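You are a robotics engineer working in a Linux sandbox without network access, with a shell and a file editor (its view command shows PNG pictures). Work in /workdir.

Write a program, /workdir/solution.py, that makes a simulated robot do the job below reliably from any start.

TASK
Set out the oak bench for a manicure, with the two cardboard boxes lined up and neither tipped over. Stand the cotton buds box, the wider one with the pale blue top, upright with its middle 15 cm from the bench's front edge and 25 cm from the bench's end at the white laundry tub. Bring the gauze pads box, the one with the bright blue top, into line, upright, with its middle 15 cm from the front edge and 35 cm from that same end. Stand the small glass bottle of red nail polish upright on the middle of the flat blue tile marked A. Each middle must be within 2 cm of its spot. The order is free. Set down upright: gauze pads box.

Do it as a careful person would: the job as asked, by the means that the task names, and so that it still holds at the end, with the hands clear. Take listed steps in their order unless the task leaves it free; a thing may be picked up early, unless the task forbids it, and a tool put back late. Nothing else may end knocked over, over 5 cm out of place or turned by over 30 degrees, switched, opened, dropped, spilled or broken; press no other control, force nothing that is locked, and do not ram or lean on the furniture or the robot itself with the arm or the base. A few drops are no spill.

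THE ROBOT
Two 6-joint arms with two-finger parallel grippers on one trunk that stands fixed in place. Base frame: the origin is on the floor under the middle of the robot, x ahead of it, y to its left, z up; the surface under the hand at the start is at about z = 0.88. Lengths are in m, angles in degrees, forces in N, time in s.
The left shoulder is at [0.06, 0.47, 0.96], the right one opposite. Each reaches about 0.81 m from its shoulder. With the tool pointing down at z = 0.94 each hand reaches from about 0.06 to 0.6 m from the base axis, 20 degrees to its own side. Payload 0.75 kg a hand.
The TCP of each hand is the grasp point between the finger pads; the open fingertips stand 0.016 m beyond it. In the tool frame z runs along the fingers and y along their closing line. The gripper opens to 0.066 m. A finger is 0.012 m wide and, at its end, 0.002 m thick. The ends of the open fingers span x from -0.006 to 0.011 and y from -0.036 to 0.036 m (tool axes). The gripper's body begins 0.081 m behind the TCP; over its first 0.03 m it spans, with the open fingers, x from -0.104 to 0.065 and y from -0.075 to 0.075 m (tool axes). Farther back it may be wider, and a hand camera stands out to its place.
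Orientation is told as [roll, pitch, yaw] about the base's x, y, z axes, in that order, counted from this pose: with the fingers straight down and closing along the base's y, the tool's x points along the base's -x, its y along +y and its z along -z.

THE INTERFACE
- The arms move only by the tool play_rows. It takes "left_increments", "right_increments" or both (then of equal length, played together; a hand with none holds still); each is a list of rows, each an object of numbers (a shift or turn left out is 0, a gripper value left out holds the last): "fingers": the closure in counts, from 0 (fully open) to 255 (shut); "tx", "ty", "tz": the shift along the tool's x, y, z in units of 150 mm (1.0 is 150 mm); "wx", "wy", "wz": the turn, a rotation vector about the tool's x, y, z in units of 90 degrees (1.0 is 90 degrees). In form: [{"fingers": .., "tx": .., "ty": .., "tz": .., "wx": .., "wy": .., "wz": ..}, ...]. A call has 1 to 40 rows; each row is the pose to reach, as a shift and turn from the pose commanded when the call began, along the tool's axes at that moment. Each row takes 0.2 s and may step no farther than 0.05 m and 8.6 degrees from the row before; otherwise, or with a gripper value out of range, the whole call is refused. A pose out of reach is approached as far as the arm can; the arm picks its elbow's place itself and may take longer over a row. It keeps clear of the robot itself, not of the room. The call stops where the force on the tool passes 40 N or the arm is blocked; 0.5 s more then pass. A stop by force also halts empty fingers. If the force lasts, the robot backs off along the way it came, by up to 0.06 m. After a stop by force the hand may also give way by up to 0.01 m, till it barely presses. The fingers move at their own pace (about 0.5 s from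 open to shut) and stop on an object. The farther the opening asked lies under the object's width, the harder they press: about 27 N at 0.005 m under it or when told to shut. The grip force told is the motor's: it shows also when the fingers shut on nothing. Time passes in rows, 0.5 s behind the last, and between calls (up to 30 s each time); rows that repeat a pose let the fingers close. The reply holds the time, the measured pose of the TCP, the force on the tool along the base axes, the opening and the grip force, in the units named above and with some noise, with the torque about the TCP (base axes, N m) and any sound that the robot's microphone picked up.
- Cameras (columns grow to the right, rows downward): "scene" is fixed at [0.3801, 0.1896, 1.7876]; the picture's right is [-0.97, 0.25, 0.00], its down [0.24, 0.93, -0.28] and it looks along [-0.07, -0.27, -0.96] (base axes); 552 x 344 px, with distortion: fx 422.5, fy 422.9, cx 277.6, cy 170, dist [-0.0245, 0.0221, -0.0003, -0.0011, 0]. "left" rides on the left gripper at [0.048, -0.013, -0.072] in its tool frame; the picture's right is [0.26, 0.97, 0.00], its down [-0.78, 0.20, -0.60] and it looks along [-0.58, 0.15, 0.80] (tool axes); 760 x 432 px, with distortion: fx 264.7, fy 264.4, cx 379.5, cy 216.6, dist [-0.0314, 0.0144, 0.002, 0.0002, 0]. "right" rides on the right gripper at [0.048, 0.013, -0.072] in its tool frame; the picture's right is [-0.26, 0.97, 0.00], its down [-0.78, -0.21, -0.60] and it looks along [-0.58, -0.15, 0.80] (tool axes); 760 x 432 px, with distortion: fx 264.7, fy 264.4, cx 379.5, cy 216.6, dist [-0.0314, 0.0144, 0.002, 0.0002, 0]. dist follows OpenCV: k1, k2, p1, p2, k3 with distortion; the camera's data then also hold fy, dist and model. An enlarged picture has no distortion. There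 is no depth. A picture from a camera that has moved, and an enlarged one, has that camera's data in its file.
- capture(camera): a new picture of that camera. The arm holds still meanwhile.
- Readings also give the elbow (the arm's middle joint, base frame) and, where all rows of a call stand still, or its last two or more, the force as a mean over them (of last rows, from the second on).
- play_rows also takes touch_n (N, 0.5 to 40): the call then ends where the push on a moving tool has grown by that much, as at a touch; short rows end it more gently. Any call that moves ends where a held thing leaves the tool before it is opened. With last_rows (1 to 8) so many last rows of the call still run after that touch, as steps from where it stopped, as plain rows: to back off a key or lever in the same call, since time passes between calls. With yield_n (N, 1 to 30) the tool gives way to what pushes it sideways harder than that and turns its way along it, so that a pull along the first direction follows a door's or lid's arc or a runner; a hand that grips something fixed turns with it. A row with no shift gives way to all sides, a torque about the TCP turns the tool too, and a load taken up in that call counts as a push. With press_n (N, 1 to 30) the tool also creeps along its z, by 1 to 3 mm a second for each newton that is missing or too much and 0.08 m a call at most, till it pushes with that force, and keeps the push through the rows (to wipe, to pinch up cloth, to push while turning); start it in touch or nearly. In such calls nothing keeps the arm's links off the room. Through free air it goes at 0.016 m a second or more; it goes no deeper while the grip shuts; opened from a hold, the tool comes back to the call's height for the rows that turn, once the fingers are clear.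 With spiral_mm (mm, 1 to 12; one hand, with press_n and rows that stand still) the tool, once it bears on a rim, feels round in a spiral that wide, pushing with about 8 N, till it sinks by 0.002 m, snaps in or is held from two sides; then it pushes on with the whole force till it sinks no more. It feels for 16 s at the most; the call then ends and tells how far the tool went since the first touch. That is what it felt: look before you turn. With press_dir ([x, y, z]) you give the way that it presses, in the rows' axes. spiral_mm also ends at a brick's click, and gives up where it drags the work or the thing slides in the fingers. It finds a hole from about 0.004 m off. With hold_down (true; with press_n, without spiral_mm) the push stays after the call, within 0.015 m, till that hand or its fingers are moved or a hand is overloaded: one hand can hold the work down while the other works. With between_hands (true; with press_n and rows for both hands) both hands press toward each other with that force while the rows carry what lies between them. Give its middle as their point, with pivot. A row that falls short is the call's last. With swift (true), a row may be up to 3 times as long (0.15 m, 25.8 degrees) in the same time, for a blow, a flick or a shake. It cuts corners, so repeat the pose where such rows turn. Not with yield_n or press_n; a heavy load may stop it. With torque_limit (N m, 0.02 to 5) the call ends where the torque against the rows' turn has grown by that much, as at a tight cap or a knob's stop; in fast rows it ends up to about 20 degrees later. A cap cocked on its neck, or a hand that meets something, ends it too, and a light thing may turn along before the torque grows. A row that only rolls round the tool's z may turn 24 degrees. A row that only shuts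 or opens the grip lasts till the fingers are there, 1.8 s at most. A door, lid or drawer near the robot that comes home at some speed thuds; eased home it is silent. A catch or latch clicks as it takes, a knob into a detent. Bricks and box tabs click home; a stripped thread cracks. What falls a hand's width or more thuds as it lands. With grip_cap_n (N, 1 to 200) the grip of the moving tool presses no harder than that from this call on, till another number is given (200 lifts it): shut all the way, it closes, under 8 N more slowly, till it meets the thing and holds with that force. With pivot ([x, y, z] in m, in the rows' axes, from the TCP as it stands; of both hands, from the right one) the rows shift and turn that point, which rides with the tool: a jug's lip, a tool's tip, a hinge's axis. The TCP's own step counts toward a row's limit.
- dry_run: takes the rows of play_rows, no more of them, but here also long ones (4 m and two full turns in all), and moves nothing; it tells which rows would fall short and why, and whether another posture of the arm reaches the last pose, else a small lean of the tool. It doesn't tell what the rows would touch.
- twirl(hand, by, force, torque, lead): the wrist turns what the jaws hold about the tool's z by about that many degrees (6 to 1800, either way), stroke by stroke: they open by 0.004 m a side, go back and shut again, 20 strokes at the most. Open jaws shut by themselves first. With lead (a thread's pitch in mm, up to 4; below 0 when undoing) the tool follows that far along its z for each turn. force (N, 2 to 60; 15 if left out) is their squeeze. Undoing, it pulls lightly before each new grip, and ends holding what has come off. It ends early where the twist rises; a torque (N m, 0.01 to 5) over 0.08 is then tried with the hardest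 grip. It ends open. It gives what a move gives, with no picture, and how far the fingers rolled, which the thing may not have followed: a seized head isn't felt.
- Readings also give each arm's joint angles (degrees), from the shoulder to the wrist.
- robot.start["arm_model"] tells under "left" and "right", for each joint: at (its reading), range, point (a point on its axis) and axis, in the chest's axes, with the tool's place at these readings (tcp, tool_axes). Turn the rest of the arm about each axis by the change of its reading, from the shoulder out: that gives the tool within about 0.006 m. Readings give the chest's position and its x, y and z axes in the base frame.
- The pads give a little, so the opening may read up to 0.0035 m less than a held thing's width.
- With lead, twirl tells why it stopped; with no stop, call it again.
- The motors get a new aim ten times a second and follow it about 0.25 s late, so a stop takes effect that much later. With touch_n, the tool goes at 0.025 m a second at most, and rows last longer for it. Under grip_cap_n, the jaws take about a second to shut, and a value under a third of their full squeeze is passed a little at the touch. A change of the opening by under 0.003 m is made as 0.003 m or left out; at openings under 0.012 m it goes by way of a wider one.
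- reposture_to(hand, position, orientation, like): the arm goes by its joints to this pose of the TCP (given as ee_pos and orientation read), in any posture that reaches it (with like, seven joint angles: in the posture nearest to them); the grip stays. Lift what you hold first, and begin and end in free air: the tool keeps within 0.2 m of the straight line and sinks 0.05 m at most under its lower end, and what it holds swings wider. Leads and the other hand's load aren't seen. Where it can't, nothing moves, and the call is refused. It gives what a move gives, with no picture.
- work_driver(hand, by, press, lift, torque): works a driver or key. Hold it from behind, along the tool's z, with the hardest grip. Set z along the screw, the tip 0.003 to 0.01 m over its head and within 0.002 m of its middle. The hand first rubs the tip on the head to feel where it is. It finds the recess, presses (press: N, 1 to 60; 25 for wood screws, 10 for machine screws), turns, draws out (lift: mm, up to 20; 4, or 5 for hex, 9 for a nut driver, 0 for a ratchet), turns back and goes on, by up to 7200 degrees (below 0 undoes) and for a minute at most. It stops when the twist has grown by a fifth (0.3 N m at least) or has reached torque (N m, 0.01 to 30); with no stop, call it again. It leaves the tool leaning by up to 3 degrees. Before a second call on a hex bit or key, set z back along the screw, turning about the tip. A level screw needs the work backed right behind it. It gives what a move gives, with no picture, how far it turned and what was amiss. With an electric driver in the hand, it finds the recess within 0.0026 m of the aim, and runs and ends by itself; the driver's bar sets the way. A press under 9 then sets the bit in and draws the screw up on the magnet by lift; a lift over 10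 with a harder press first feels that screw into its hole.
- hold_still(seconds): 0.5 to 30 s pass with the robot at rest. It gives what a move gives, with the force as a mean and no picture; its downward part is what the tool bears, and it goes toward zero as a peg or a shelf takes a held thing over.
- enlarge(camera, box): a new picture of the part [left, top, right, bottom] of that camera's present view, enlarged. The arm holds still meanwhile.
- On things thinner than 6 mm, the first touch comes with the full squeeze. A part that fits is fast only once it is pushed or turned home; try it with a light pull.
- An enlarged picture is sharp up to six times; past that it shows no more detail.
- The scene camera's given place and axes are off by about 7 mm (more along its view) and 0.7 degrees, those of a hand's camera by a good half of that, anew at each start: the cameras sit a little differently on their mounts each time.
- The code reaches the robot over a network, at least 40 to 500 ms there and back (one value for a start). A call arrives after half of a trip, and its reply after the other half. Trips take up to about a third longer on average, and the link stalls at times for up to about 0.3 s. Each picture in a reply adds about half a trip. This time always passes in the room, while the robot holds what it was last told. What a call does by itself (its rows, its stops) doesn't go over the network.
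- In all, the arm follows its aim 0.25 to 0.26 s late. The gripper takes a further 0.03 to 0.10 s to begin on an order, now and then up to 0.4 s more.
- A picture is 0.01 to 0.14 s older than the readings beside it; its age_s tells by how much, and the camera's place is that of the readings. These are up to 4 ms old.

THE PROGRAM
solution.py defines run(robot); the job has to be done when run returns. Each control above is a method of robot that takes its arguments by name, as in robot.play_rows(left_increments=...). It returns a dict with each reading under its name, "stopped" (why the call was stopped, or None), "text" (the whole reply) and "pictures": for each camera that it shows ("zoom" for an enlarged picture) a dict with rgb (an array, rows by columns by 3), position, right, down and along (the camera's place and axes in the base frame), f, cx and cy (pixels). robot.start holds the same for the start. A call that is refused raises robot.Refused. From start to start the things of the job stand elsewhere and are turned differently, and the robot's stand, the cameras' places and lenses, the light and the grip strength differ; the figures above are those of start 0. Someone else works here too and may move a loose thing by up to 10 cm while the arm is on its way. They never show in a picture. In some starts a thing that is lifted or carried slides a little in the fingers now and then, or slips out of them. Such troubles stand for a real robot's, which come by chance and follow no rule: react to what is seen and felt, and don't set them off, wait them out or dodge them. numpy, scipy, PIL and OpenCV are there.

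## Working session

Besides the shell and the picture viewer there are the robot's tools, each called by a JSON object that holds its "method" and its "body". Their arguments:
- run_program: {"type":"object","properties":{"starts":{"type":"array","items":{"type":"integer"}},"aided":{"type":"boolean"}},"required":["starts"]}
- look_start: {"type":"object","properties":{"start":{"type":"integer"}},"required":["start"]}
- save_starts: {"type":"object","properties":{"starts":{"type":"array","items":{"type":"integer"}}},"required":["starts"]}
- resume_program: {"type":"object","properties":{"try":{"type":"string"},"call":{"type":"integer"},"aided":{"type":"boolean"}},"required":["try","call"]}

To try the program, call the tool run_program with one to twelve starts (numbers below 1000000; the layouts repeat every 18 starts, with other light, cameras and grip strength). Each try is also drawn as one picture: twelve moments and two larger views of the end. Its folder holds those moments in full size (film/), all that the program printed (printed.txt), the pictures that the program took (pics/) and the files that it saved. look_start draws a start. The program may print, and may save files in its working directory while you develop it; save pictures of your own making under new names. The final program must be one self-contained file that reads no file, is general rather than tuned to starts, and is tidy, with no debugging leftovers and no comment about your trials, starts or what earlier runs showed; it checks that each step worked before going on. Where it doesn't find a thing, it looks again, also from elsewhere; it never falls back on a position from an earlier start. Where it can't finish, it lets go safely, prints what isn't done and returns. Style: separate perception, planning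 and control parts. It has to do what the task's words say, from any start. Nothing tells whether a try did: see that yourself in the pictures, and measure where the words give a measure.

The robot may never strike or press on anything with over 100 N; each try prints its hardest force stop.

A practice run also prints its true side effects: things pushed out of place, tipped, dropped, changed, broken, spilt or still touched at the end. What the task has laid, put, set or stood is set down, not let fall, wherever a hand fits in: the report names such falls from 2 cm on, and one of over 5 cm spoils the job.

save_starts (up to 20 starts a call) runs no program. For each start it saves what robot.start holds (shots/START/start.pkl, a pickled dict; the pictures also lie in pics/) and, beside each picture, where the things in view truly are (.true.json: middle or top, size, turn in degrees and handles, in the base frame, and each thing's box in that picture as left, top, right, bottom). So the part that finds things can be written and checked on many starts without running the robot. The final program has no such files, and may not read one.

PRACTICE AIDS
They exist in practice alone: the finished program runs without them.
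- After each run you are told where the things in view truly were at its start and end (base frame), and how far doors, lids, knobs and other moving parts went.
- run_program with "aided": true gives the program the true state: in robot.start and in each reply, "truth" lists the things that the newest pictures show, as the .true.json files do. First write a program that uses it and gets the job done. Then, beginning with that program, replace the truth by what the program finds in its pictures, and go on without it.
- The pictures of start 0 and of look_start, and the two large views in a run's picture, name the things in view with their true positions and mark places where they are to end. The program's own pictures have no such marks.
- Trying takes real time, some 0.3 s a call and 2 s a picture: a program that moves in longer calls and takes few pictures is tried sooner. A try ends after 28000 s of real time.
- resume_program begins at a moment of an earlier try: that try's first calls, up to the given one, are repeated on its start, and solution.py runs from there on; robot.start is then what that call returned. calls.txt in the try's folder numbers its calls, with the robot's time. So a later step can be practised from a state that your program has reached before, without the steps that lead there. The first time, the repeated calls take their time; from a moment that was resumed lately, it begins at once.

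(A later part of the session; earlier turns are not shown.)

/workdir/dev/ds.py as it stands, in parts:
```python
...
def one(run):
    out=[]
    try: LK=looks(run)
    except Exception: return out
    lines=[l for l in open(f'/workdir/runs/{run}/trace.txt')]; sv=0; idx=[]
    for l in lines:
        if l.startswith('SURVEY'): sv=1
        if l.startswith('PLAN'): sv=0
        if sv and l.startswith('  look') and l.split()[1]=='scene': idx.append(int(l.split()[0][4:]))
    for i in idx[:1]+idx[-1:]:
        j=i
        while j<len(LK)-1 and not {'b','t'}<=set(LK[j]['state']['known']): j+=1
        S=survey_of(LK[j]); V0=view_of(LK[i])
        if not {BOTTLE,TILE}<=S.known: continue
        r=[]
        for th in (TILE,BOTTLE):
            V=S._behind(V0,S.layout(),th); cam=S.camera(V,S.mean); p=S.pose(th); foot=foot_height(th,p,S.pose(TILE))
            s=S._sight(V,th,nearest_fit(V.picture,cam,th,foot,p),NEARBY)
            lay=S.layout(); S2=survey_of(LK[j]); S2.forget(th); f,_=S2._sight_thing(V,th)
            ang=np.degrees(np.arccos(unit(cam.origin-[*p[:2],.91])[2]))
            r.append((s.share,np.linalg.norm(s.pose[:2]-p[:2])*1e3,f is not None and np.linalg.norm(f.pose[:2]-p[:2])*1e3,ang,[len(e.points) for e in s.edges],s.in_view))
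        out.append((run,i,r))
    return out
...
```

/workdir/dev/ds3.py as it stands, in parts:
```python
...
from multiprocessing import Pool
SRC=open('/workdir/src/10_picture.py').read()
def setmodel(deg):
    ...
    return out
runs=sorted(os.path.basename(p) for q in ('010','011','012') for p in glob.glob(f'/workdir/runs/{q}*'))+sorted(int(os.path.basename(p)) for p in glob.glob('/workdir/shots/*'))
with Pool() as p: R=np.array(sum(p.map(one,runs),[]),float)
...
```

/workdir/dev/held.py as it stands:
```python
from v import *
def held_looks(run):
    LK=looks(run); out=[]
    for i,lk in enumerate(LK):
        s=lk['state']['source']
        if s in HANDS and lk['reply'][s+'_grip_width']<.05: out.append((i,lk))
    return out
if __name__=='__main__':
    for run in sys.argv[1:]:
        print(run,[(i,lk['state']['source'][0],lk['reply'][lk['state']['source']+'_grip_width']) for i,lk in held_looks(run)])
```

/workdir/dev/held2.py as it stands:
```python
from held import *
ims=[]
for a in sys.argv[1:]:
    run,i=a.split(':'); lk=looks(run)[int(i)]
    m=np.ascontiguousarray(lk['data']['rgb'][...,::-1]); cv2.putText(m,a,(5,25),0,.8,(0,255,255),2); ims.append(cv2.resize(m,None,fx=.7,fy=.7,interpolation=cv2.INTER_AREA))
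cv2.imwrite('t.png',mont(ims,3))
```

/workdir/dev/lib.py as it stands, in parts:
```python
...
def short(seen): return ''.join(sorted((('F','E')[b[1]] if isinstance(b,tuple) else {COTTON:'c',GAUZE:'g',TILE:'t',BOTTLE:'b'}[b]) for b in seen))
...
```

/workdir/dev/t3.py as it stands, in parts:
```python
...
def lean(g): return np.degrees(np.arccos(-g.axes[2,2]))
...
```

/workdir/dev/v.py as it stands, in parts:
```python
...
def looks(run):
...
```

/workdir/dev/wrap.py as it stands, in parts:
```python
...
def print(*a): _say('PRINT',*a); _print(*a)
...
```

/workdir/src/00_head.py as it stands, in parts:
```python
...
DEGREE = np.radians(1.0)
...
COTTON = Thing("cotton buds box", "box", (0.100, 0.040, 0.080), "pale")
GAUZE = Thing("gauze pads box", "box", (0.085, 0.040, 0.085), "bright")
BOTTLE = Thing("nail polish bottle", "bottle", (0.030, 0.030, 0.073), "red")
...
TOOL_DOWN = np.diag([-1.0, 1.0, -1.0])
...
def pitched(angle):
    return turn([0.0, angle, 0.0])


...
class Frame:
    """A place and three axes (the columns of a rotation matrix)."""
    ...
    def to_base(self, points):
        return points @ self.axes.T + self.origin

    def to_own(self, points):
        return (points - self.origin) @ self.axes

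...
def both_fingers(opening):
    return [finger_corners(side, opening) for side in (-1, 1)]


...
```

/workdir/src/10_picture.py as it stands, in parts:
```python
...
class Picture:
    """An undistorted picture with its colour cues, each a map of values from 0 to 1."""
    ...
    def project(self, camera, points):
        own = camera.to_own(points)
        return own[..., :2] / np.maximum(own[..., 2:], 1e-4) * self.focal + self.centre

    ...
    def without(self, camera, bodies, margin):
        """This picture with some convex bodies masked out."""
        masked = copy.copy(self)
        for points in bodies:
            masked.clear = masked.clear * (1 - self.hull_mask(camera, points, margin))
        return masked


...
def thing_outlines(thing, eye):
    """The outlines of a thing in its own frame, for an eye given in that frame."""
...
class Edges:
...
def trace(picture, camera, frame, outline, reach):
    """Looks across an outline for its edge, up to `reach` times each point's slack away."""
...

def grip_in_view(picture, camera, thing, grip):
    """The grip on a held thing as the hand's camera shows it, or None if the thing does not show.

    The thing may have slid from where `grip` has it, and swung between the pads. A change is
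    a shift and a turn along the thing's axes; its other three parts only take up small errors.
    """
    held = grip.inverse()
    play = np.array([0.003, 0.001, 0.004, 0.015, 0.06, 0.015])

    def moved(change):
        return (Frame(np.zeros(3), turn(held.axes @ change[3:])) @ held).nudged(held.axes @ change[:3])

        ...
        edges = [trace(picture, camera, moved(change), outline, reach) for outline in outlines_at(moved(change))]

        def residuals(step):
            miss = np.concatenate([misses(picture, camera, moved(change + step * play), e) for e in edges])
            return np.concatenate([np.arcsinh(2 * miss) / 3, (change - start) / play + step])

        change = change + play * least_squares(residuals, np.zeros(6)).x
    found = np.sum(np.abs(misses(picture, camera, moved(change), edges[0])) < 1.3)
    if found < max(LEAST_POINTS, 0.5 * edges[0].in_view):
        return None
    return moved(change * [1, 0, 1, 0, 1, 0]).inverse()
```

```bash
cd /workdir; cd dev; python sum.py 016; awk '/^PLAN cotton/{exit} /^CARRY/{p=1} /^SURVEY/{p=0} p||/^PLAN/' ../runs/016_start85/trace.txt | sed -E 's/ B\(.*g\([^)]*\)//; s/ e\[[^]]*\]\[[^]]*\]//' | cut -c1-170
```

```text
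016_77 L5  c(4,-5) g(3,0) bR35 cR28 gL42
016_78 L6  c(3,-1) g(0,5) bR25 cR35 !slidNone cR14 !slid13.1 cR28 gL42
016_79 L7  c(3,-2) g(1,4) bR35 cR42 !s not show in front of the hand. cR35 !slid15.2 cR35 !slid17.9 cR14 !slid23.8 cR0 !slid21.2 gL35
016_80 L8  c(5,-5) g(1,5) bL50 cL14~ cR21 gL21
016_81 L9  c(5,-5) g(1,3) bR35 cR21 gL49
016_82 L10  c(-1,-4) g(4,3) bR40 cR42 gL42
016_83 L11  c(-0,-5) g(1,2) bR30~ bL55 cL21~ cR21 gL42
016_84 L12  c(4,-4) g(6,3) bR40 cR42 !slidNone gL35
016_85 L13  c(-1,-4) g(2,0) bR40 !d pose is now the measured one). bR40 !slidNone bR45 cR35 !slid17.1 cR21 gL42 !slid16.5 gL42 !slid17.7 gL42
016_86 L14  c(4,-1) g(2,3) bR40 cR35 gL42
016_87 L15  c(-1,-2) g(4,7) bR35 cR35 gL42
016_88 L16  c(1,-12) g(3,-1) bL50 cL35 gL21
PLAN nail polish bottle right lean40 grip[0.0, 0.0, 54.0] [ 0.514 -0.17   0.584]->[ 0.562 -0.038  0.711] cost1.6 True
CARRY
  #13 play r n5 t24.4 p[0.5121, -0.1694, 0.949] o[0.6, -38.9, 34.3] F[-1.2, 0.3, -9.6] w0.0178 g10.1  
     err [1.2, -0.2, -1.5] [0.0, 0.3, 0.2]
  HOLD [-0.6, -0.0, -0.3] [-0.0, 0.1, 0.0]
  look7 right t t(0.562,-0.036,27)
  look8 scene Ecgt t(0.561,-0.037,26)
  #16 play r n5 t26.9 p[0.5277, -0.1551, 0.9489] o[1.7, -38.8, 34.1] F[-14.9, -8.9, -2.5] w0.0178 g10.1  
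     err [-1.0, 0.7, -1.7] [0.5, 0.3, -0.3]
  HOLD [-0.6, -0.0, -0.2] [0.0, 0.2, -0.0]
  look9 right t t(0.562,-0.036,27)
  look10 scene Ecgt t(0.561,-0.037,26)
  #19 play r n10 t30.3 p[0.5819, -0.0997, 0.9526] o[1.5, -37.9, 37.7] F[-3.5, -2.1, -1.6] w0.0 g3.3 stopped in row 7 (right hand): the held thing left the tool; the comma
PRINT Setback: the right arm stopped short (stopped in row 7 (right hand): the held thing left the tool; the commanded pose is now the measured one).
CLEAR_HANDS
SET_DOWN
  #20 repo r n0 t31.2 p[0.5815, -0.1002, 0.9477] o[1.5, -37.4, 37.7] F[-0.8, -0.4, 3.7] w0.0 g3.3  
  #21 play r n5 t32.8 p[0.5809, -0.101, 0.9425] o[1.4, -38.1, 37.5] F[1.3, 0.0, 6.8] w0.0 g3.2  
     err [-0.6, -1.1, 0.9] [-0.2, 0.2, -0.3]
  #22 play r n2 t34.6 p[0.581, -0.1009, 0.943] o[1.4, -38.1, 37.6] F[-0.8, -0.7, -1.3] w0.066 g0.1  
  #23 play r n10 t37.2 p[0.5376, -0.137, 1.0278] o[1.6, -38.0, 37.2] F[17.6, 12.1, 0.9] w0.066 g0.2  
     err [-0.8, -0.5, 0.5] [0.1, 0.2, -0.3]
PLAN nail polish bottle right lean40 grip[0.0, 0.0, 54.0] [ 0.558 -0.129  0.6  ]->[ 0.562 -0.037  0.712] cost1.4 True
CARRY
  #35 play r n5 t56.8 p[0.5545, -0.13, 0.9432] o[1.3, -38.1, 33.0] F[0.3, 0.1, -9.0] w0.0178 g8.1  
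     err [0.9, -1.4, -3.3] [-0.1, 0.5, -0.3]
  HOLD [-0.4, -0.0, 0.4] [0.0, 0.3, 0.0]
  look16 right t t(0.562,-0.037,27)
  look17 scene Ecgt t(0.561,-0.037,26)
  #38 play r n8 t59.8 p[0.5821, -0.086, 0.9513] o[1.3, -37.8, 36.3] F[-19.6, -15.6, -4.2] w0.0178 g8.7  
     err [1.1, -1.4, -3.5] [-0.0, 0.4, -0.1]
  HOLD [0.3, -0.0, 3.4] [0.0, -0.5, 0.0]
  look18 right t t(0.561,-0.037,27)
  look19 scene Ecgt t(0.561,-0.038,27)
  #41 play r n7 t63.2 p[0.5652, -0.0504, 0.9585] o[0.9, -39.2, 39.1] F[-17.4, -16.6, -2.6] w0.0168 g9.4  
     err [0.5, -0.4, 0.8] [0.2, -0.1, -0.2]
  HOLD None
  look20 right t t(0.553,-0.021,24)
PRINT Setback: the nail polish bottle no longer shows where the fingers took it.
CLEAR_HANDS
SET_DOWN
  #43 play r n8 t65.8 p[0.5522, -0.0216, 0.9584] o[0.7, -39.5, 39.3] F[-17.1, -18.4, -2.2] w0.0165 g9.9  
     err [2.1, -1.4, 3.6] [0.2, -0.3, 0.1]
  HOLD None
  look21 right  t(0.553,-0.021,24)
  #45 play r n7 t68.4 p[0.553, -0.0203, 0.9493] o[0.0, -40.3, 40.1] F[10.0, 7.1, 9.2] w0.0158 g7.4  
     err [2.8, -0.1, 5.5] [0.3, -1.2, 0.4]
  #46 play r n6 t70.2 p[0.5515, -0.021, 0.9466] o[0.6, -39.8, 39.3] F[1.5, -0.1, 8.7] w0.0149 g10.5  
     err [1.3, -0.8, 5.8] [0.4, -0.6, 0.0]
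  #47 play r n2 t72.2 p[0.5515, -0.0208, 0.9466] o[0.6, -39.8, 39.3] F[-1.1, -0.4, 0.0] w0.066 g0.0  
  #48 play r n10 t74.8 p[0.507, -0.0557, 1.0285] o[1.1, -39.8, 39.1] F[17.6, 16.0, 1.3] w0.066 g0.1  
     err [-0.5, 2.3, -0.7] [0.3, 0.2, 0.1]
PLAN nail polish bottle right lean45 grip[0.0, 0.0, 53.0] [ 0.55  -0.028  0.734]->[0.538 0.012 0.789] cost1.6 True
CARRY
  #59 play r n5 t94.3 p[0.5477, -0.027, 0.9535] o[0.3, -43.2, 43.0] F[-1.6, 0.2, -10.1] w0.0175 g7.8  
     err [-1.2, 0.4, -4.6] [-0.4, 0.6, 0.1]
  HOLD [-0.4, 0.0, -0.1] [0.0, -0.1, -0.0]
  look27 right t t(0.538,0.012,7)
  #61 play r n5 t96.4 p[0.5389, -0.001, 0.9549] o[0.1, -43.4, 45.1] F[-16.7, -18.1, -2.9] w0.0175 g8.2  
     err [-0.6, 0.3, -2.9] [-0.5, 0.4, -0.2]
  HOLD [-0.3, 0.0, -0.2] [-0.0, -0.2, 0.0]
  look28 right  t(0.538,0.012,7)
  #63 play r n5 t98.6 p[0.5361, 0.0122, 0.957] o[0.0, -44.1, 46.4] F[-10.6, -12.0, -0.3] w0.0175 g7.8  
     err [-0.6, -0.3, -0.8] [-0.2, 0.0, 0.1]
  HOLD [0.0, 0.0, -0.6] [-0.0, -0.2, 0.0]
  look29 right t t(0.538,0.012,7)
SET_DOWN
  #65 play r n5 t100.6 p[0.5369, 0.0132, 0.956] o[0.0, -44.5, 46.4] F[-4.1, -5.2, 2.1] w0.0175 g7.6  
     err [-0.5, 0.9, 1.3] [0.3, -0.2, 0.0]
  HOLD [0.1, 0.0, -0.6] [-0.0, -0.0, 0.0]
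  look30 right t t(0.538,0.012,7)
  #67 play r n7 t103.1 p[0.536, 0.012, 0.9463] o[-0.1, -44.3, 46.4] F[-10.0, -10.2, 4.1] w0.0175 g8.1  
     err [-1.5, -0.2, 2.6] [0.2, -0.2, -0.0]
  #68 play r n2 t105.3 p[0.536, 0.0121, 0.9464] o[-0.1, -44.3, 46.4] F[-2.9, -3.5, -1.2] w0.066 g0.1  
CLEAR_HANDS
  #69 play r n10 t107.9 p[0.4925, -0.0321, 1.0245] o[-0.4, -44.9, 46.7] F[13.7, 15.6, 0.9] w0.066 g0.1  
     err [-0.0, 1.2, 0.2] [0.3, -0.6, 0.1]
```

```bash
cd /workdir/dev; python held2.py 016_start85:18 016_start85:20 016_start85:21 016_start78:$(grep -B1 -m1 "PRINT" ../runs/016_start78/trace.txt | head -1 | sed -E 's/ *look([0-9]+).*/\1/') 016_start84:$(grep -B1 -m1 "PRINT" ../runs/016_start84/trace.txt | head -1 | sed -E 's/ *look([0-9]+).*/\1/')
```

```text
(no output)
```

View /workdir/dev/t.png

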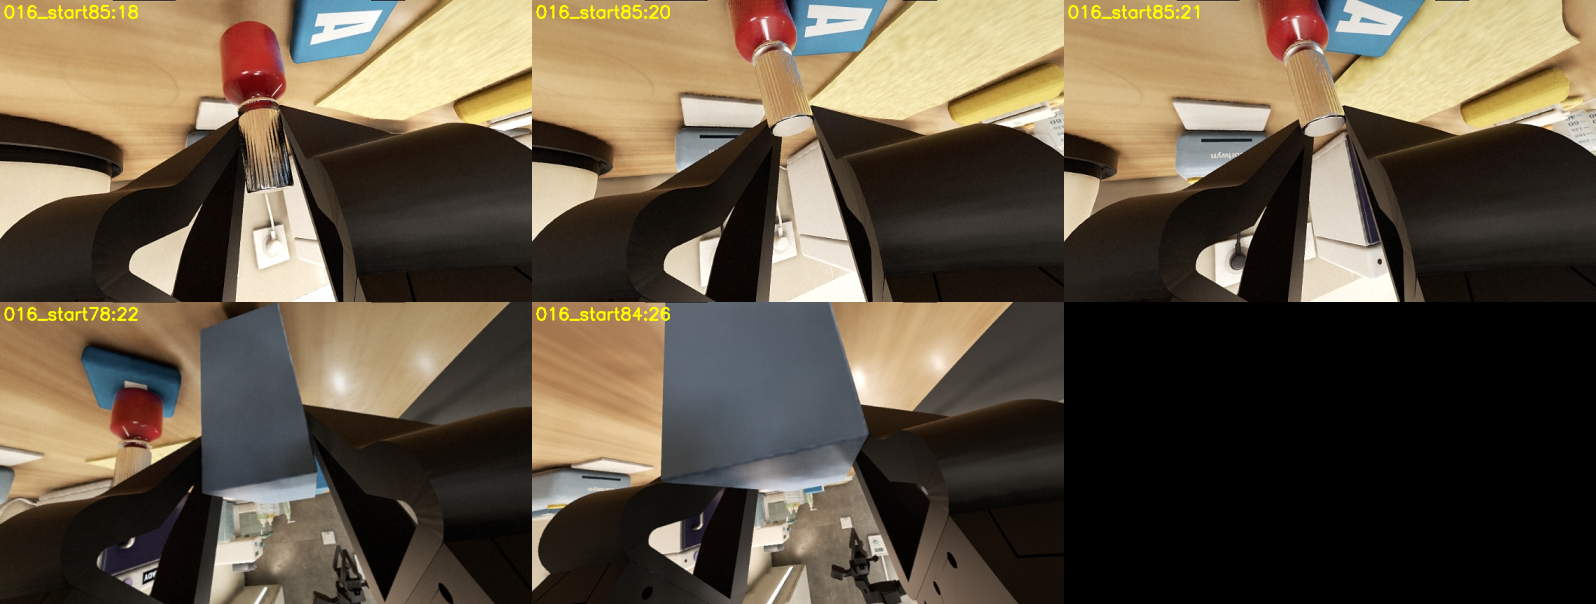

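```bash
cd /workdir/dev; for r in 78 84; do grep -B9 -A9 -m1 "PRINT" ../runs/016_start$r/trace.txt | sed -E 's/ B\(.*//; s/ e\[[^]]*\]\[[^]]*\]//' | grep -v look | cut -c1-130; echo; done; cat held.py | head -40
```

```text
  #40 play r n5 t74.6 p[0.4061, 0.0171, 0.9425] o[-5.2, -37.6, 92.8] F[12.5, 13.7, -2.4] w0.0392 g9.3  
     err [-0.6, -0.1, -2.3] [-0.2, -0.1, 0.1]
  HOLD [-0.8, -0.0, -0.4] [0.0, -0.5, -0.0]
  #43 play r n11 t79.2 p[0.3659, -0.0826, 0.9478] o[-4.3, -32.7, 92.0] F[12.2, 12.3, -2.2] w0.0392 g9.6  
     err [-0.6, 0.1, -0.7] [0.1, 0.2, -0.4]
  HOLD None
PRINT Setback: the cotton buds box no longer shows where the fingers took it.
CLEAR_HANDS
SET_DOWN
  #45 play r n5 t81.9 p[0.3666, -0.0837, 0.9387] o[-3.4, -32.6, 91.6] F[-6.7, -4.1, 0.9] w0.0392 g8.7  
     err [-0.1, -1.2, 0.8] [0.0, 0.0, 0.1]
  HOLD [-0.7, -0.0, 0.2] [-0.0, -0.3, -0.0]
  #47 play r n6 t84.7 p[0.3667, -0.0826, 0.9325] o[-3.7, -32.6, 91.7] F[-5.3, -6.4, 4.9] w0.0392 g9.1  
     err [-0.1, -0.3, 4.6] [0.4, -0.4, -0.1]
  #48 play r n2 t86.2 p[0.3662, -0.0822, 0.9301] o[-3.4, -32.6, 91.6] F[0.2, -0.3, 4.9] w0.0661 g0.1  

  #46 play r n11 t83.9 p[0.3739, -0.1138, 0.9603] o[-2.7, -41.0, 92.7] F[12.3, 11.8, -3.2] w0.039 g8.2  
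     err [-0.4, 1.0, -0.9] [-0.0, -0.1, -0.1]
  HOLD [0.1, 0.0, 2.6] [-0.0, 3.1, 0.0]
  #49 play r n7 t87.7 p[0.3635, -0.1635, 0.9596] o[-2.9, -40.9, 92.9] F[12.1, 9.7, -2.5] w0.039 g9.1  
     err [2.2, -0.7, -0.4] [0.1, -0.1, 0.1]
  HOLD None
PRINT Setback: the cotton buds box no longer shows where the fingers took it.
CLEAR_HANDS
SET_DOWN
  #51 play r n5 t90.3 p[0.3648, -0.1642, 0.953] o[-2.7, -40.7, 92.4] F[1.3, -0.5, 5.7] w0.039 g9.2  
     err [1.2, -0.9, 2.6] [-0.0, 0.1, -0.4]
  HOLD [0.0, 0.0, 2.4] [0.0, 3.4, -0.0]
  #53 play r n7 t93.3 p[0.3652, -0.1637, 0.9444] o[-3.0, -40.9, 92.3] F[0.4, -2.9, 8.5] w0.039 g8.2  
     err [1.7, -0.4, 5.1] [0.4, -0.2, -0.7]
  #54 play r n6 t95.3 p[0.3655, -0.1633, 0.9442] o[-3.2, -41.1, 92.3] F[2.4, -0.6, 12.4] w0.039 g8.9  

from v import *
def held_looks(run):
    LK=looks(run); out=[]
    for i,lk in enumerate(LK):
        s=lk['state']['source']
        if s in HANDS and lk['reply'][s+'_grip_width']<.05: out.append((i,lk))
    return out
if __name__=='__main__':
    for run in sys.argv[1:]:
        print(run,[(i,lk['state']['source'][0],lk['reply'][lk['state']['source']+'_grip_width']) for i,lk in held_looks(run)])
```

```bash
cd /workdir/dev; cat > held5.py <<'E'
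# replays grip_in_view for all held looks, with the planned grip as the taken one; prints found/in_view
from v import *
import os,re,lib
from multiprocessing import Pool
SRC=open('/workdir/src/10_picture.py').read(); a=SRC.index('def grip_in_view')
exec(SRC[a:].replace("    if found <","    STAT[:]=[found,edges[0].in_view,change,moved(change),edges]\n    if found <"),lib.__dict__); lib.STAT=[]
def items(run):
    out=[]; h=None
    for l in open(f'/workdir/runs/{run}/trace.txt'):
        m=re.match(r'PLAN (\w).* lean(\d+) grip\[(.*?)\]',l)
        if m: th={'n':BOTTLE,'c':COTTON,'g':GAUZE}[m[1]]; g=Frame(np.array(eval(m[3]))/1e3,pitched(-int(m[2])*DEGREE)@TOOL_DOWN)
        if l.startswith('  HOLD'): h=l.strip()
        elif l.startswith('  look') and h: out.append((int(l.split()[0][4:]),th,g,h)); h=None
    return out
def fit(lk,th,g):
    hand=lk['state']['source']; mount=Frame(*lk['state']['mounts'][hand]); P=Picture(lk['data'])
    if th is BOTTLE: P=P.without(mount,both_fingers(lk['reply'][hand+'_grip_width']),3)
    r=lib.grip_in_view(P,mount,th,g); return r,P,mount
def one(run):
    LK=looks(run); out=[]
    for i,th,g,h in items(run):
        r,P,mount=fit(LK[i],th,g); f,n,ch=lib.STAT[:3]; out.append((run,i,short([th]),f/max(n,1),f,round(ch[2]*1e3,1),h,r is not None))
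    return out
if __name__=='__main__':
  if ':' in sys.argv[1]:
    ims=[]
    for a in sys.argv[1:]:
        run,i=a.split(':'); LK=looks(run); _,th,g,h=[x for x in items(run) if x[0]==int(i)][0]; r,P,mount=fit(LK[int(i)],th,g); F,edges=lib.STAT[3:]
        m=np.ascontiguousarray(P.rgb[...,::-1].astype(np.uint8))
        for o in thing_outlines(th,F.to_own(mount.origin)):
            for u in P.project(mount,F.to_base(o.points)):
                if np.abs(u).max()<2000: cv2.circle(m,(int(u[0]),int(u[1])),2,(255,0,255),-1)
        for e in edges:
            for u in e.pixels: cv2.circle(m,(int(u[0]),int(u[1])),2,(0,255,0),-1)
        ims.append(m[:300,130:630])
    cv2.imwrite('t.png',np.hstack(ims))
  else:
    runs=sorted(os.path.basename(p) for q in sys.argv[1:] for p in glob.glob(f'/workdir/runs/{q}*'))
    with Pool() as p: R=sum(p.map(one,runs),[])
    for k in 'cgb':
        Q=sorted((r for r in R if r[2]==k),key=lambda r:r[3]); print(k,len(Q),'none',sum(not r[7] for r in Q),np.round(np.percentile([r[3] for r in Q],[1,5,25,50])*100))
        for r in Q[:4]: print('  ',r[0],r[1],f'{r[3]:.2f}',*r[4:7])
E
python held5.py 011 012 016; python held5.py 016_start78:22 016_start84:26 016_start85:20
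```

```text
c 219 none 3 [46. 64. 79. 90.]
   012_start66 27 0.41 11 -9.3 HOLD [-0.7, -0.0, 0.3] [-0.0, -0.1, 0.0]
   016_start78 22 0.43 47 2.9 HOLD None
   016_start78 23 0.45 49 1.4 HOLD [-0.7, -0.0, 0.2] [-0.0, -0.3, -0.0]
   011_start58 26 0.53 42 2.0 HOLD [-0.2, 0.0, -0.0] [0.0, 0.0, 0.0]
g 210 none 2 [ 62.  78.  95. 100.]
   016_start82 41 0.36 29 3.5 HOLD [0.5, -0.0, 5.9] [-0.0, 3.3, -0.0]
   016_start77 36 0.48 16 -3.5 HOLD [0.6, -0.0, 4.3] [-0.0, 3.6, -0.0]
   016_start82 40 0.62 49 -0.1 HOLD [-0.0, -0.0, 3.0] [-0.0, 0.2, 0.0]
   016_start82 38 0.65 51 -0.2 HOLD [-0.0, -0.0, 3.0] [0.0, 0.2, 0.0]
b 221 none 3 [46. 85. 92. 98.]
   011_start52 16 0.40 6 -27.3 HOLD None
   016_start85 20 0.40 8 -15.0 HOLD None
   016_start85 21 0.40 8 -15.0 HOLD None
   012_start71 16 0.72 28 0.1 HOLD [-0.5, -0.0, 1.0] [-0.0, -0.4, 0.0]
```

View /workdir/dev/t.png

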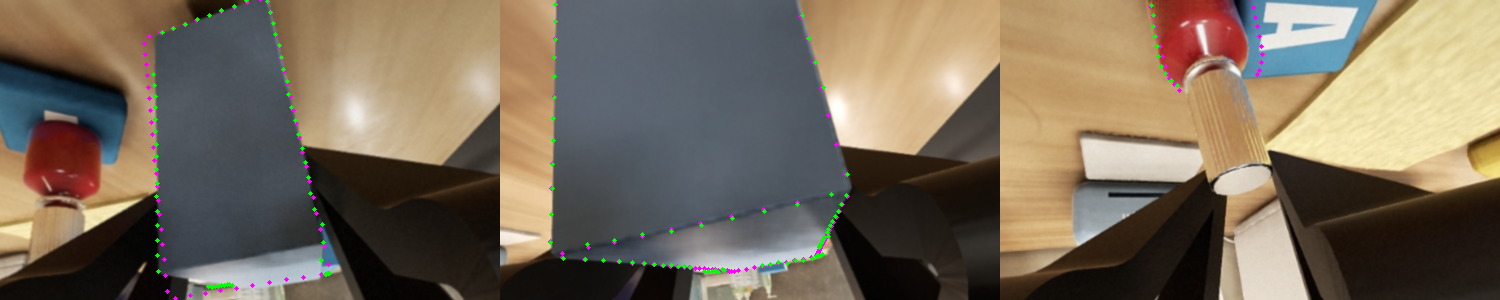

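```bash
cd /workdir && wc -l src/*.py && cat src/00_head.py src/50_arm.py
```

```text
  202 src/00_head.py
  395 src/10_picture.py
  283 src/20_survey.py
   53 src/30_linkage.py
  295 src/40_plan.py
  150 src/50_arm.py
  274 src/60_job.py
 1652 total
"""Sets out the oak bench for a manicure.

Perception fits the outlines of the things and of the bench's edges to the pictures, and keeps
one estimate of where they stand and of how far the cameras and hands are from their readings.
Planning picks an order, a grip and a low way across the bench for each thing.
Control moves the arms, guides each grasp by the hand's camera and checks every step.
"""
import contextlib
import copy
import itertools
from dataclasses import dataclass, replace

import cv2
import numpy as np
from scipy import sparse
from scipy.linalg import block_diag
from scipy.optimize import least_squares
from scipy.sparse.csgraph import dijkstra
from scipy.spatial import KDTree
from scipy.spatial.transform import Rotation

# ---------------------------------------------------------------------------------------------
# The job, its things and the robot's hands (metres, radians, base frame)
# ---------------------------------------------------------------------------------------------

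HANDS = ("left", "right")
BENCH_Z = 0.88
BENCH_THICKNESS = 0.03
UP = np.array([0.0, 0.0, 1.0])
DEGREE = np.radians(1.0)


@dataclass(frozen=True)
class Thing:
    """A thing of the job. Its own frame lies at the middle of its foot, x along its length."""
    name: str
    shape: str
    size: tuple
    colour: str


COTTON = Thing("cotton buds box", "box", (0.100, 0.040, 0.080), "pale")
GAUZE = Thing("gauze pads box", "box", (0.085, 0.040, 0.085), "bright")
BOTTLE = Thing("nail polish bottle", "bottle", (0.030, 0.030, 0.073), "red")
TILE = Thing("tile", "tile", (0.052, 0.052, 0.014), "bright")
THINGS = (COTTON, GAUZE, BOTTLE, TILE)

# The least turn after which a shape looks the same again.
SYMMETRY = {"box": np.pi, "tile": np.pi / 2, "bottle": 1e-6}

# Where the boxes belong: distance from the bench's front edge and from its end at the tub.
SPOTS = {COTTON: (0.15, 0.25), GAUZE: (0.15, 0.35)}
TOLERANCE = 0.02

# The bottle's profile as (radius, height) rings.
BOTTLE_BODY = ((0.0140, 0.0005), (0.0150, 0.0030), (0.0150, 0.0260), (0.0135, 0.0292), (0.0100, 0.0318))
BOTTLE_CAP = ((0.0095, 0.0400), (0.0092, 0.0728))

FULL_OPENING = 0.066
# Corners of the finger on the tool's +y side, with y counted from half the opening.
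FINGER = np.array([[0.0172, 0.0222, -0.030], [0.0080, 0.0023, 0.016], [0.0080, 0.0003, 0.016],
                   [-0.0020, 0.0003, 0.016], [-0.0202, 0.0052, -0.036], [-0.0020, 0.0023, 0.016],
                   [-0.0180, 0.0222, -0.030], [0.0230, 0.0052, -0.036],
                   [0.0240, 0.0070, -0.055], [0.0240, 0.0240, -0.055],
                   [0.0200, 0.0070, -0.075], [0.0200, 0.0240, -0.075],
                   [-0.0200, 0.0070, -0.075], [-0.0200, 0.0240, -0.075]])
# Blocks of the hand behind the fingers, as (least corner, greatest corner) in the tool frame.
HAND_BLOCKS = np.array([[[-0.020, -0.075, -0.103], [0.020, 0.075, -0.075]],
                        [[0.020, -0.022, -0.105], [0.065, 0.022, -0.068]],
                        [[-0.104, -0.024, -0.145], [-0.040, 0.024, -0.088]],
                        [[-0.035, -0.032, -0.230], [0.035, 0.032, -0.100]]])
WRIST_Z = -0.2


# ---------------------------------------------------------------------------------------------
# Geometry
# ---------------------------------------------------------------------------------------------

TOOL_DOWN = np.diag([-1.0, 1.0, -1.0])


def unit(v):
    return v / np.maximum(np.linalg.norm(v, axis=-1, keepdims=True), 1e-12)


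def wrap(angle, period=2 * np.pi):
    return (angle + period / 2) % period - period / 2


def turn(rotvec):
    return cv2.Rodrigues(np.asarray(rotvec, float))[0]


def rotvec_of(axes):
    return Rotation.from_matrix(axes).as_rotvec()


def yawed(angle):
    return turn([0.0, 0.0, angle])


def pitched(angle):
    return turn([0.0, angle, 0.0])


@dataclass(frozen=True, eq=False)
class Frame:
    """A place and three axes (the columns of a rotation matrix)."""
    origin: np.ndarray
    axes: np.ndarray

    def to_base(self, points):
        return points @ self.axes.T + self.origin

    def to_own(self, points):
        return (points - self.origin) @ self.axes

    def inverse(self):
        return Frame(-self.origin @ self.axes, self.axes.T)

    def __matmul__(self, other):
        return Frame(self.to_base(other.origin), self.axes @ other.axes)

    def nudged(self, shift, rotvec=(0.0, 0.0, 0.0)):
        """This frame shifted and turned about its origin, both along the base's axes."""
        return Frame(self.origin + shift, turn(rotvec) @ self.axes)


def apart(a, b):
    """The distance and the angle between two frames."""
    return np.linalg.norm(a.origin - b.origin), np.linalg.norm(rotvec_of(b.axes @ a.axes.T))


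def between(a, b, share):
    return a.nudged(share * (b.origin - a.origin), share * rotvec_of(b.axes @ a.axes.T))


def standing(pose, foot=BENCH_Z):
    """The frame of something that stands upright at pose = (x, y, yaw)."""
    return Frame(np.array([pose[0], pose[1], foot]), yawed(pose[2]))


def pose_of(frame):
    return np.array([*frame.origin[:2], np.arctan2(frame.axes[1, 0], frame.axes[0, 0])])


def foot_height(thing, place, tile):
    """The bottle stands on the tile where it is over it; all else stands on the bench."""
    on_tile = thing is BOTTLE and tile is not None and np.linalg.norm(place[:2] - tile[:2]) < 0.028
    return BENCH_Z + TILE.size[2] * on_tile


def placed(thing, pose, layout):
    """The frame of a thing that stands at `pose` among the things of a layout."""
    return standing(pose, foot_height(thing, pose, layout.get(TILE)))


def lattice(*axes):
    return np.stack(np.meshgrid(*axes, indexing="ij"), axis=-1).reshape(-1, len(axes))


def span(half, step):
    return np.arange(-round(half / step), round(half / step) + 1) * step


def read_tool(reply, hand):
    axes = Rotation.from_euler("xyz", reply[hand + "_orientation"], degrees=True).as_matrix()
    return Frame(np.array(reply[hand + "_ee_pos"], float), axes @ TOOL_DOWN)


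def rings(profile, count=24):
    angles = np.linspace(0, 2 * np.pi, count, endpoint=False)
    return np.array([[r * np.cos(a), r * np.sin(a), z] for r, z in profile for a in angles])


def corners(thing, margin=0.0):
    """Points in the thing's own frame whose convex hull is its shape, grown by a margin."""
    length, width, height = thing.size
    signs = np.array([[1, 1, 1], [-1, 1, 1], [-1, -1, 1], [1, -1, 1]])
    if thing.shape == "bottle":
        points = rings(BOTTLE_BODY + BOTTLE_CAP)
    elif thing.shape == "box":
        points = np.vstack([signs * [length / 2, width / 2, z] for z in (0.0, height)])
    else:
        rounded = [[length / 2 - a, width / 2 - b, z]
                   for a, b in ((0.0, 0.004), (0.004, 0.0), (0.0012, 0.0012))
                   for z in (0.002, height - 0.002)]
        rounded += [[length / 2 - 0.002, width / 2 - 0.002, z] for z in (0.0, height)]
        points = np.vstack([signs * point for point in rounded])
    return points + (points - UP * height / 2) * 2 * margin / np.array(thing.size)


def finger_corners(side, opening):
    return (FINGER + [0.0, opening / 2, 0.0]) * [1, side, 1]


def both_fingers(opening):
    return [finger_corners(side, opening) for side in (-1, 1)]


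def block_corners(block):
    return np.array(list(itertools.product(*block.T)))


# ---------------------------------------------------------------------------------------------
# Control: the arms
# ---------------------------------------------------------------------------------------------

TRAVEL_Z = 1.045
SHUT, OPEN = 255, 0
GRIP_FORCE = 10.0


class Setback(Exception):
    """A step did not go as planned."""


class Rig:
    """The robot, and its latest readings."""

    def __init__(self, robot):
        self.robot, self.reply = robot, robot.start

    def act(self, control, **arguments):
        try:
            self.reply = getattr(self.robot, control)(**arguments)
        except self.robot.Refused as refusal:
            raise Setback(f"a move was refused ({refusal})") from refusal
        return self.reply

    def picture(self, camera, box=None):
        if box is None:
            return self.robot.capture(camera=camera)["pictures"][camera]
        return self.robot.enlarge(camera=camera, box=box)["pictures"]["zoom"]


def paced(stations, stride):
    """Frames along a line of stations, at most `stride` apart, and closer at its start and end."""
    spans = [max(np.array(apart(a, b)) / [stride, 6 * DEGREE]) + 1e-9 for a, b in zip(stations, stations[1:])]
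    marks = np.concatenate([[0.0], np.cumsum(spans)])
    steps = np.array([0.35, 0.7] + [1.0] * max(0, int(np.ceil(marks[-1] - 1.9))) + [0.6, 0.25])
    frames = []
    for mark in np.cumsum(steps) / steps.sum() * marks[-1]:
        k = min(np.searchsorted(marks, mark), len(spans)) - 1
        frames.append(between(stations[k], stations[k + 1], (mark - marks[k]) / spans[k]))
    return frames


class Arm:
    """Brings a hand to given readings.

    Each soft joint comes to rest off its command by a lag that depends on the way it last
    turned. The commands make up for these lags, which are measured anew after each free move.
    """

    def __init__(self, rig, hand):
        start = rig.robot.start
        chest = Frame(np.array(start["chest position"]), np.array(start["chest axes"]).T)
        self.rig, self.hand = rig, hand
        self.linkage = Linkage(start["arm_model"][hand], chest)
        self.rising_lags = np.radians([-0.1, 0.2, -0.1, -0.15, -0.3, -0.15])
        self.falling_lags = np.radians([0.15, 1.9, 0.85, 0.1, 0.35, 0.25])
        self.rising = np.ones(6, bool)
        self.command = None

    @property
    def tool(self):
        return read_tool(self.rig.reply, self.hand)

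    @property
    def opening(self):
        return self.rig.reply[self.hand + "_grip_width"]

    def holds(self, width):
        """Tells whether the fingers press on something of about that width."""
        return abs(self.opening - width + 0.002) < 0.006 and self.rig.reply[self.hand + "_grasp_force"] > 2.0

    def _lag_scales(self, tool):
        """The shoulder's lag in lifting grows with the arm's overhang."""
        overhang = np.linalg.norm((tool.to_base(UP * WRIST_Z) - self.linkage.shoulder)[:2])
        return np.where(self.rising, 1.0, [1.0, overhang / 0.4, 1.0, 1.0, 1.0, 1.0])

    def _anchor(self):
        """Makes the commanded pose known, by commanding the pose that the hand is in."""
        reply, here = self.rig.reply, self.tool
        self.rig.act("reposture_to", hand=self.hand, position=reply[self.hand + "_ee_pos"],
                     orientation=reply[self.hand + "_orientation"], like=reply[self.hand + "_joint angles"])
        self.command = here

    def _commands_for(self, tools):
        """The commands that lead through `tools`, and how far each joint then has last run."""
        reached, command = self.linkage.angles(self.tool), self.linkage.angles(self.command)
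        commands, runs = [self.command], np.zeros(6)
        for tool in tools:
            change = self.linkage.angles(tool) - reached
            goes_on = (change > 0) == self.rising
            turning = np.abs(change) > np.where(goes_on, 0.04, 0.12) * DEGREE
            runs = np.where(turning, runs * goes_on + np.abs(change), runs)
            self.rising = np.where(turning, change > 0, self.rising)
            reached = reached + change * turning
            lags = np.where(self.rising, self.rising_lags, self.falling_lags) * self._lag_scales(tool)
            command = np.where(turning, reached - lags, command)
            last, target = commands[-1], self.linkage.tool(command)
            count = int(max(np.array(apart(last, target)) / [0.048, 8.3 * DEGREE])) + 1
            commands += [between(last, target, (k + 1) / count) for k in range(count)]
        return commands[1:], runs

    def _play(self, commands, fingers=None, **options):
        rows = []
        for command in commands:
            step = self.command.inverse() @ command
            values = np.concatenate([step.origin / 0.15, rotvec_of(step.axes) / (np.pi / 2)])
            rows.append(dict(zip(("tx", "ty", "tz", "wx", "wy", "wz"), values.tolist())))
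            if fingers is not None:
                rows[-1]["fingers"] = fingers
        reply = self.rig.act("play_rows", **{self.hand + "_increments": rows}, **options)
        self.command = commands[-1]
        if reply["stopped"] or any("out of reach" in name for name in reply):
            self.command = None
            raise Setback(f"the {self.hand} arm stopped short ({reply['stopped'] or 'out of reach'})")

    def follow(self, tools, free=True):
        """Passes through readings, one a row. The move is free unless it ends against something."""
        if self.command is None:
            self._anchor()
        commands, runs = self._commands_for(tools)
        commands.append(commands[-1])
        for first in range(0, len(commands), 40):
            self._play(commands[first:first + 40])
        if free:
            lags = (self.linkage.angles(self.tool) - self.linkage.angles(self.command)) / self._lag_scales(self.tool)
            weights = 0.7 * (runs > 0.5 * DEGREE)
            for known, side in ((self.rising_lags, self.rising), (self.falling_lags, ~self.rising)):
                known += weights * side * np.clip(lags - known, -DEGREE, DEGREE)

    def go(self, *stations, stride=0.03, free=True):
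        self.follow(paced([self.tool, *stations], stride), free)

    def settle(self, tool, tolerances, free=True):
        """Corrects what is left between the reading and a pose close by, given tolerances along its axes."""
        for _ in range(2):
            if (np.abs(tool.to_own(self.tool.origin)) > tolerances).any() or apart(self.tool, tool)[1] > 1.5 * DEGREE:
                self.follow([tool], free)

    def travel(self, tool):
        """Goes to a pose by a way well over the things on the bench."""
        self.go(*[station.nudged(UP * max(0.0, TRAVEL_Z - station.origin[2])) for station in (self.tool, tool)], tool)

    def set_fingers(self, closure):
        if self.command is None:
            self._anchor()
        self._play([self.command] * 2, closure, grip_cap_n=GRIP_FORCE)
```

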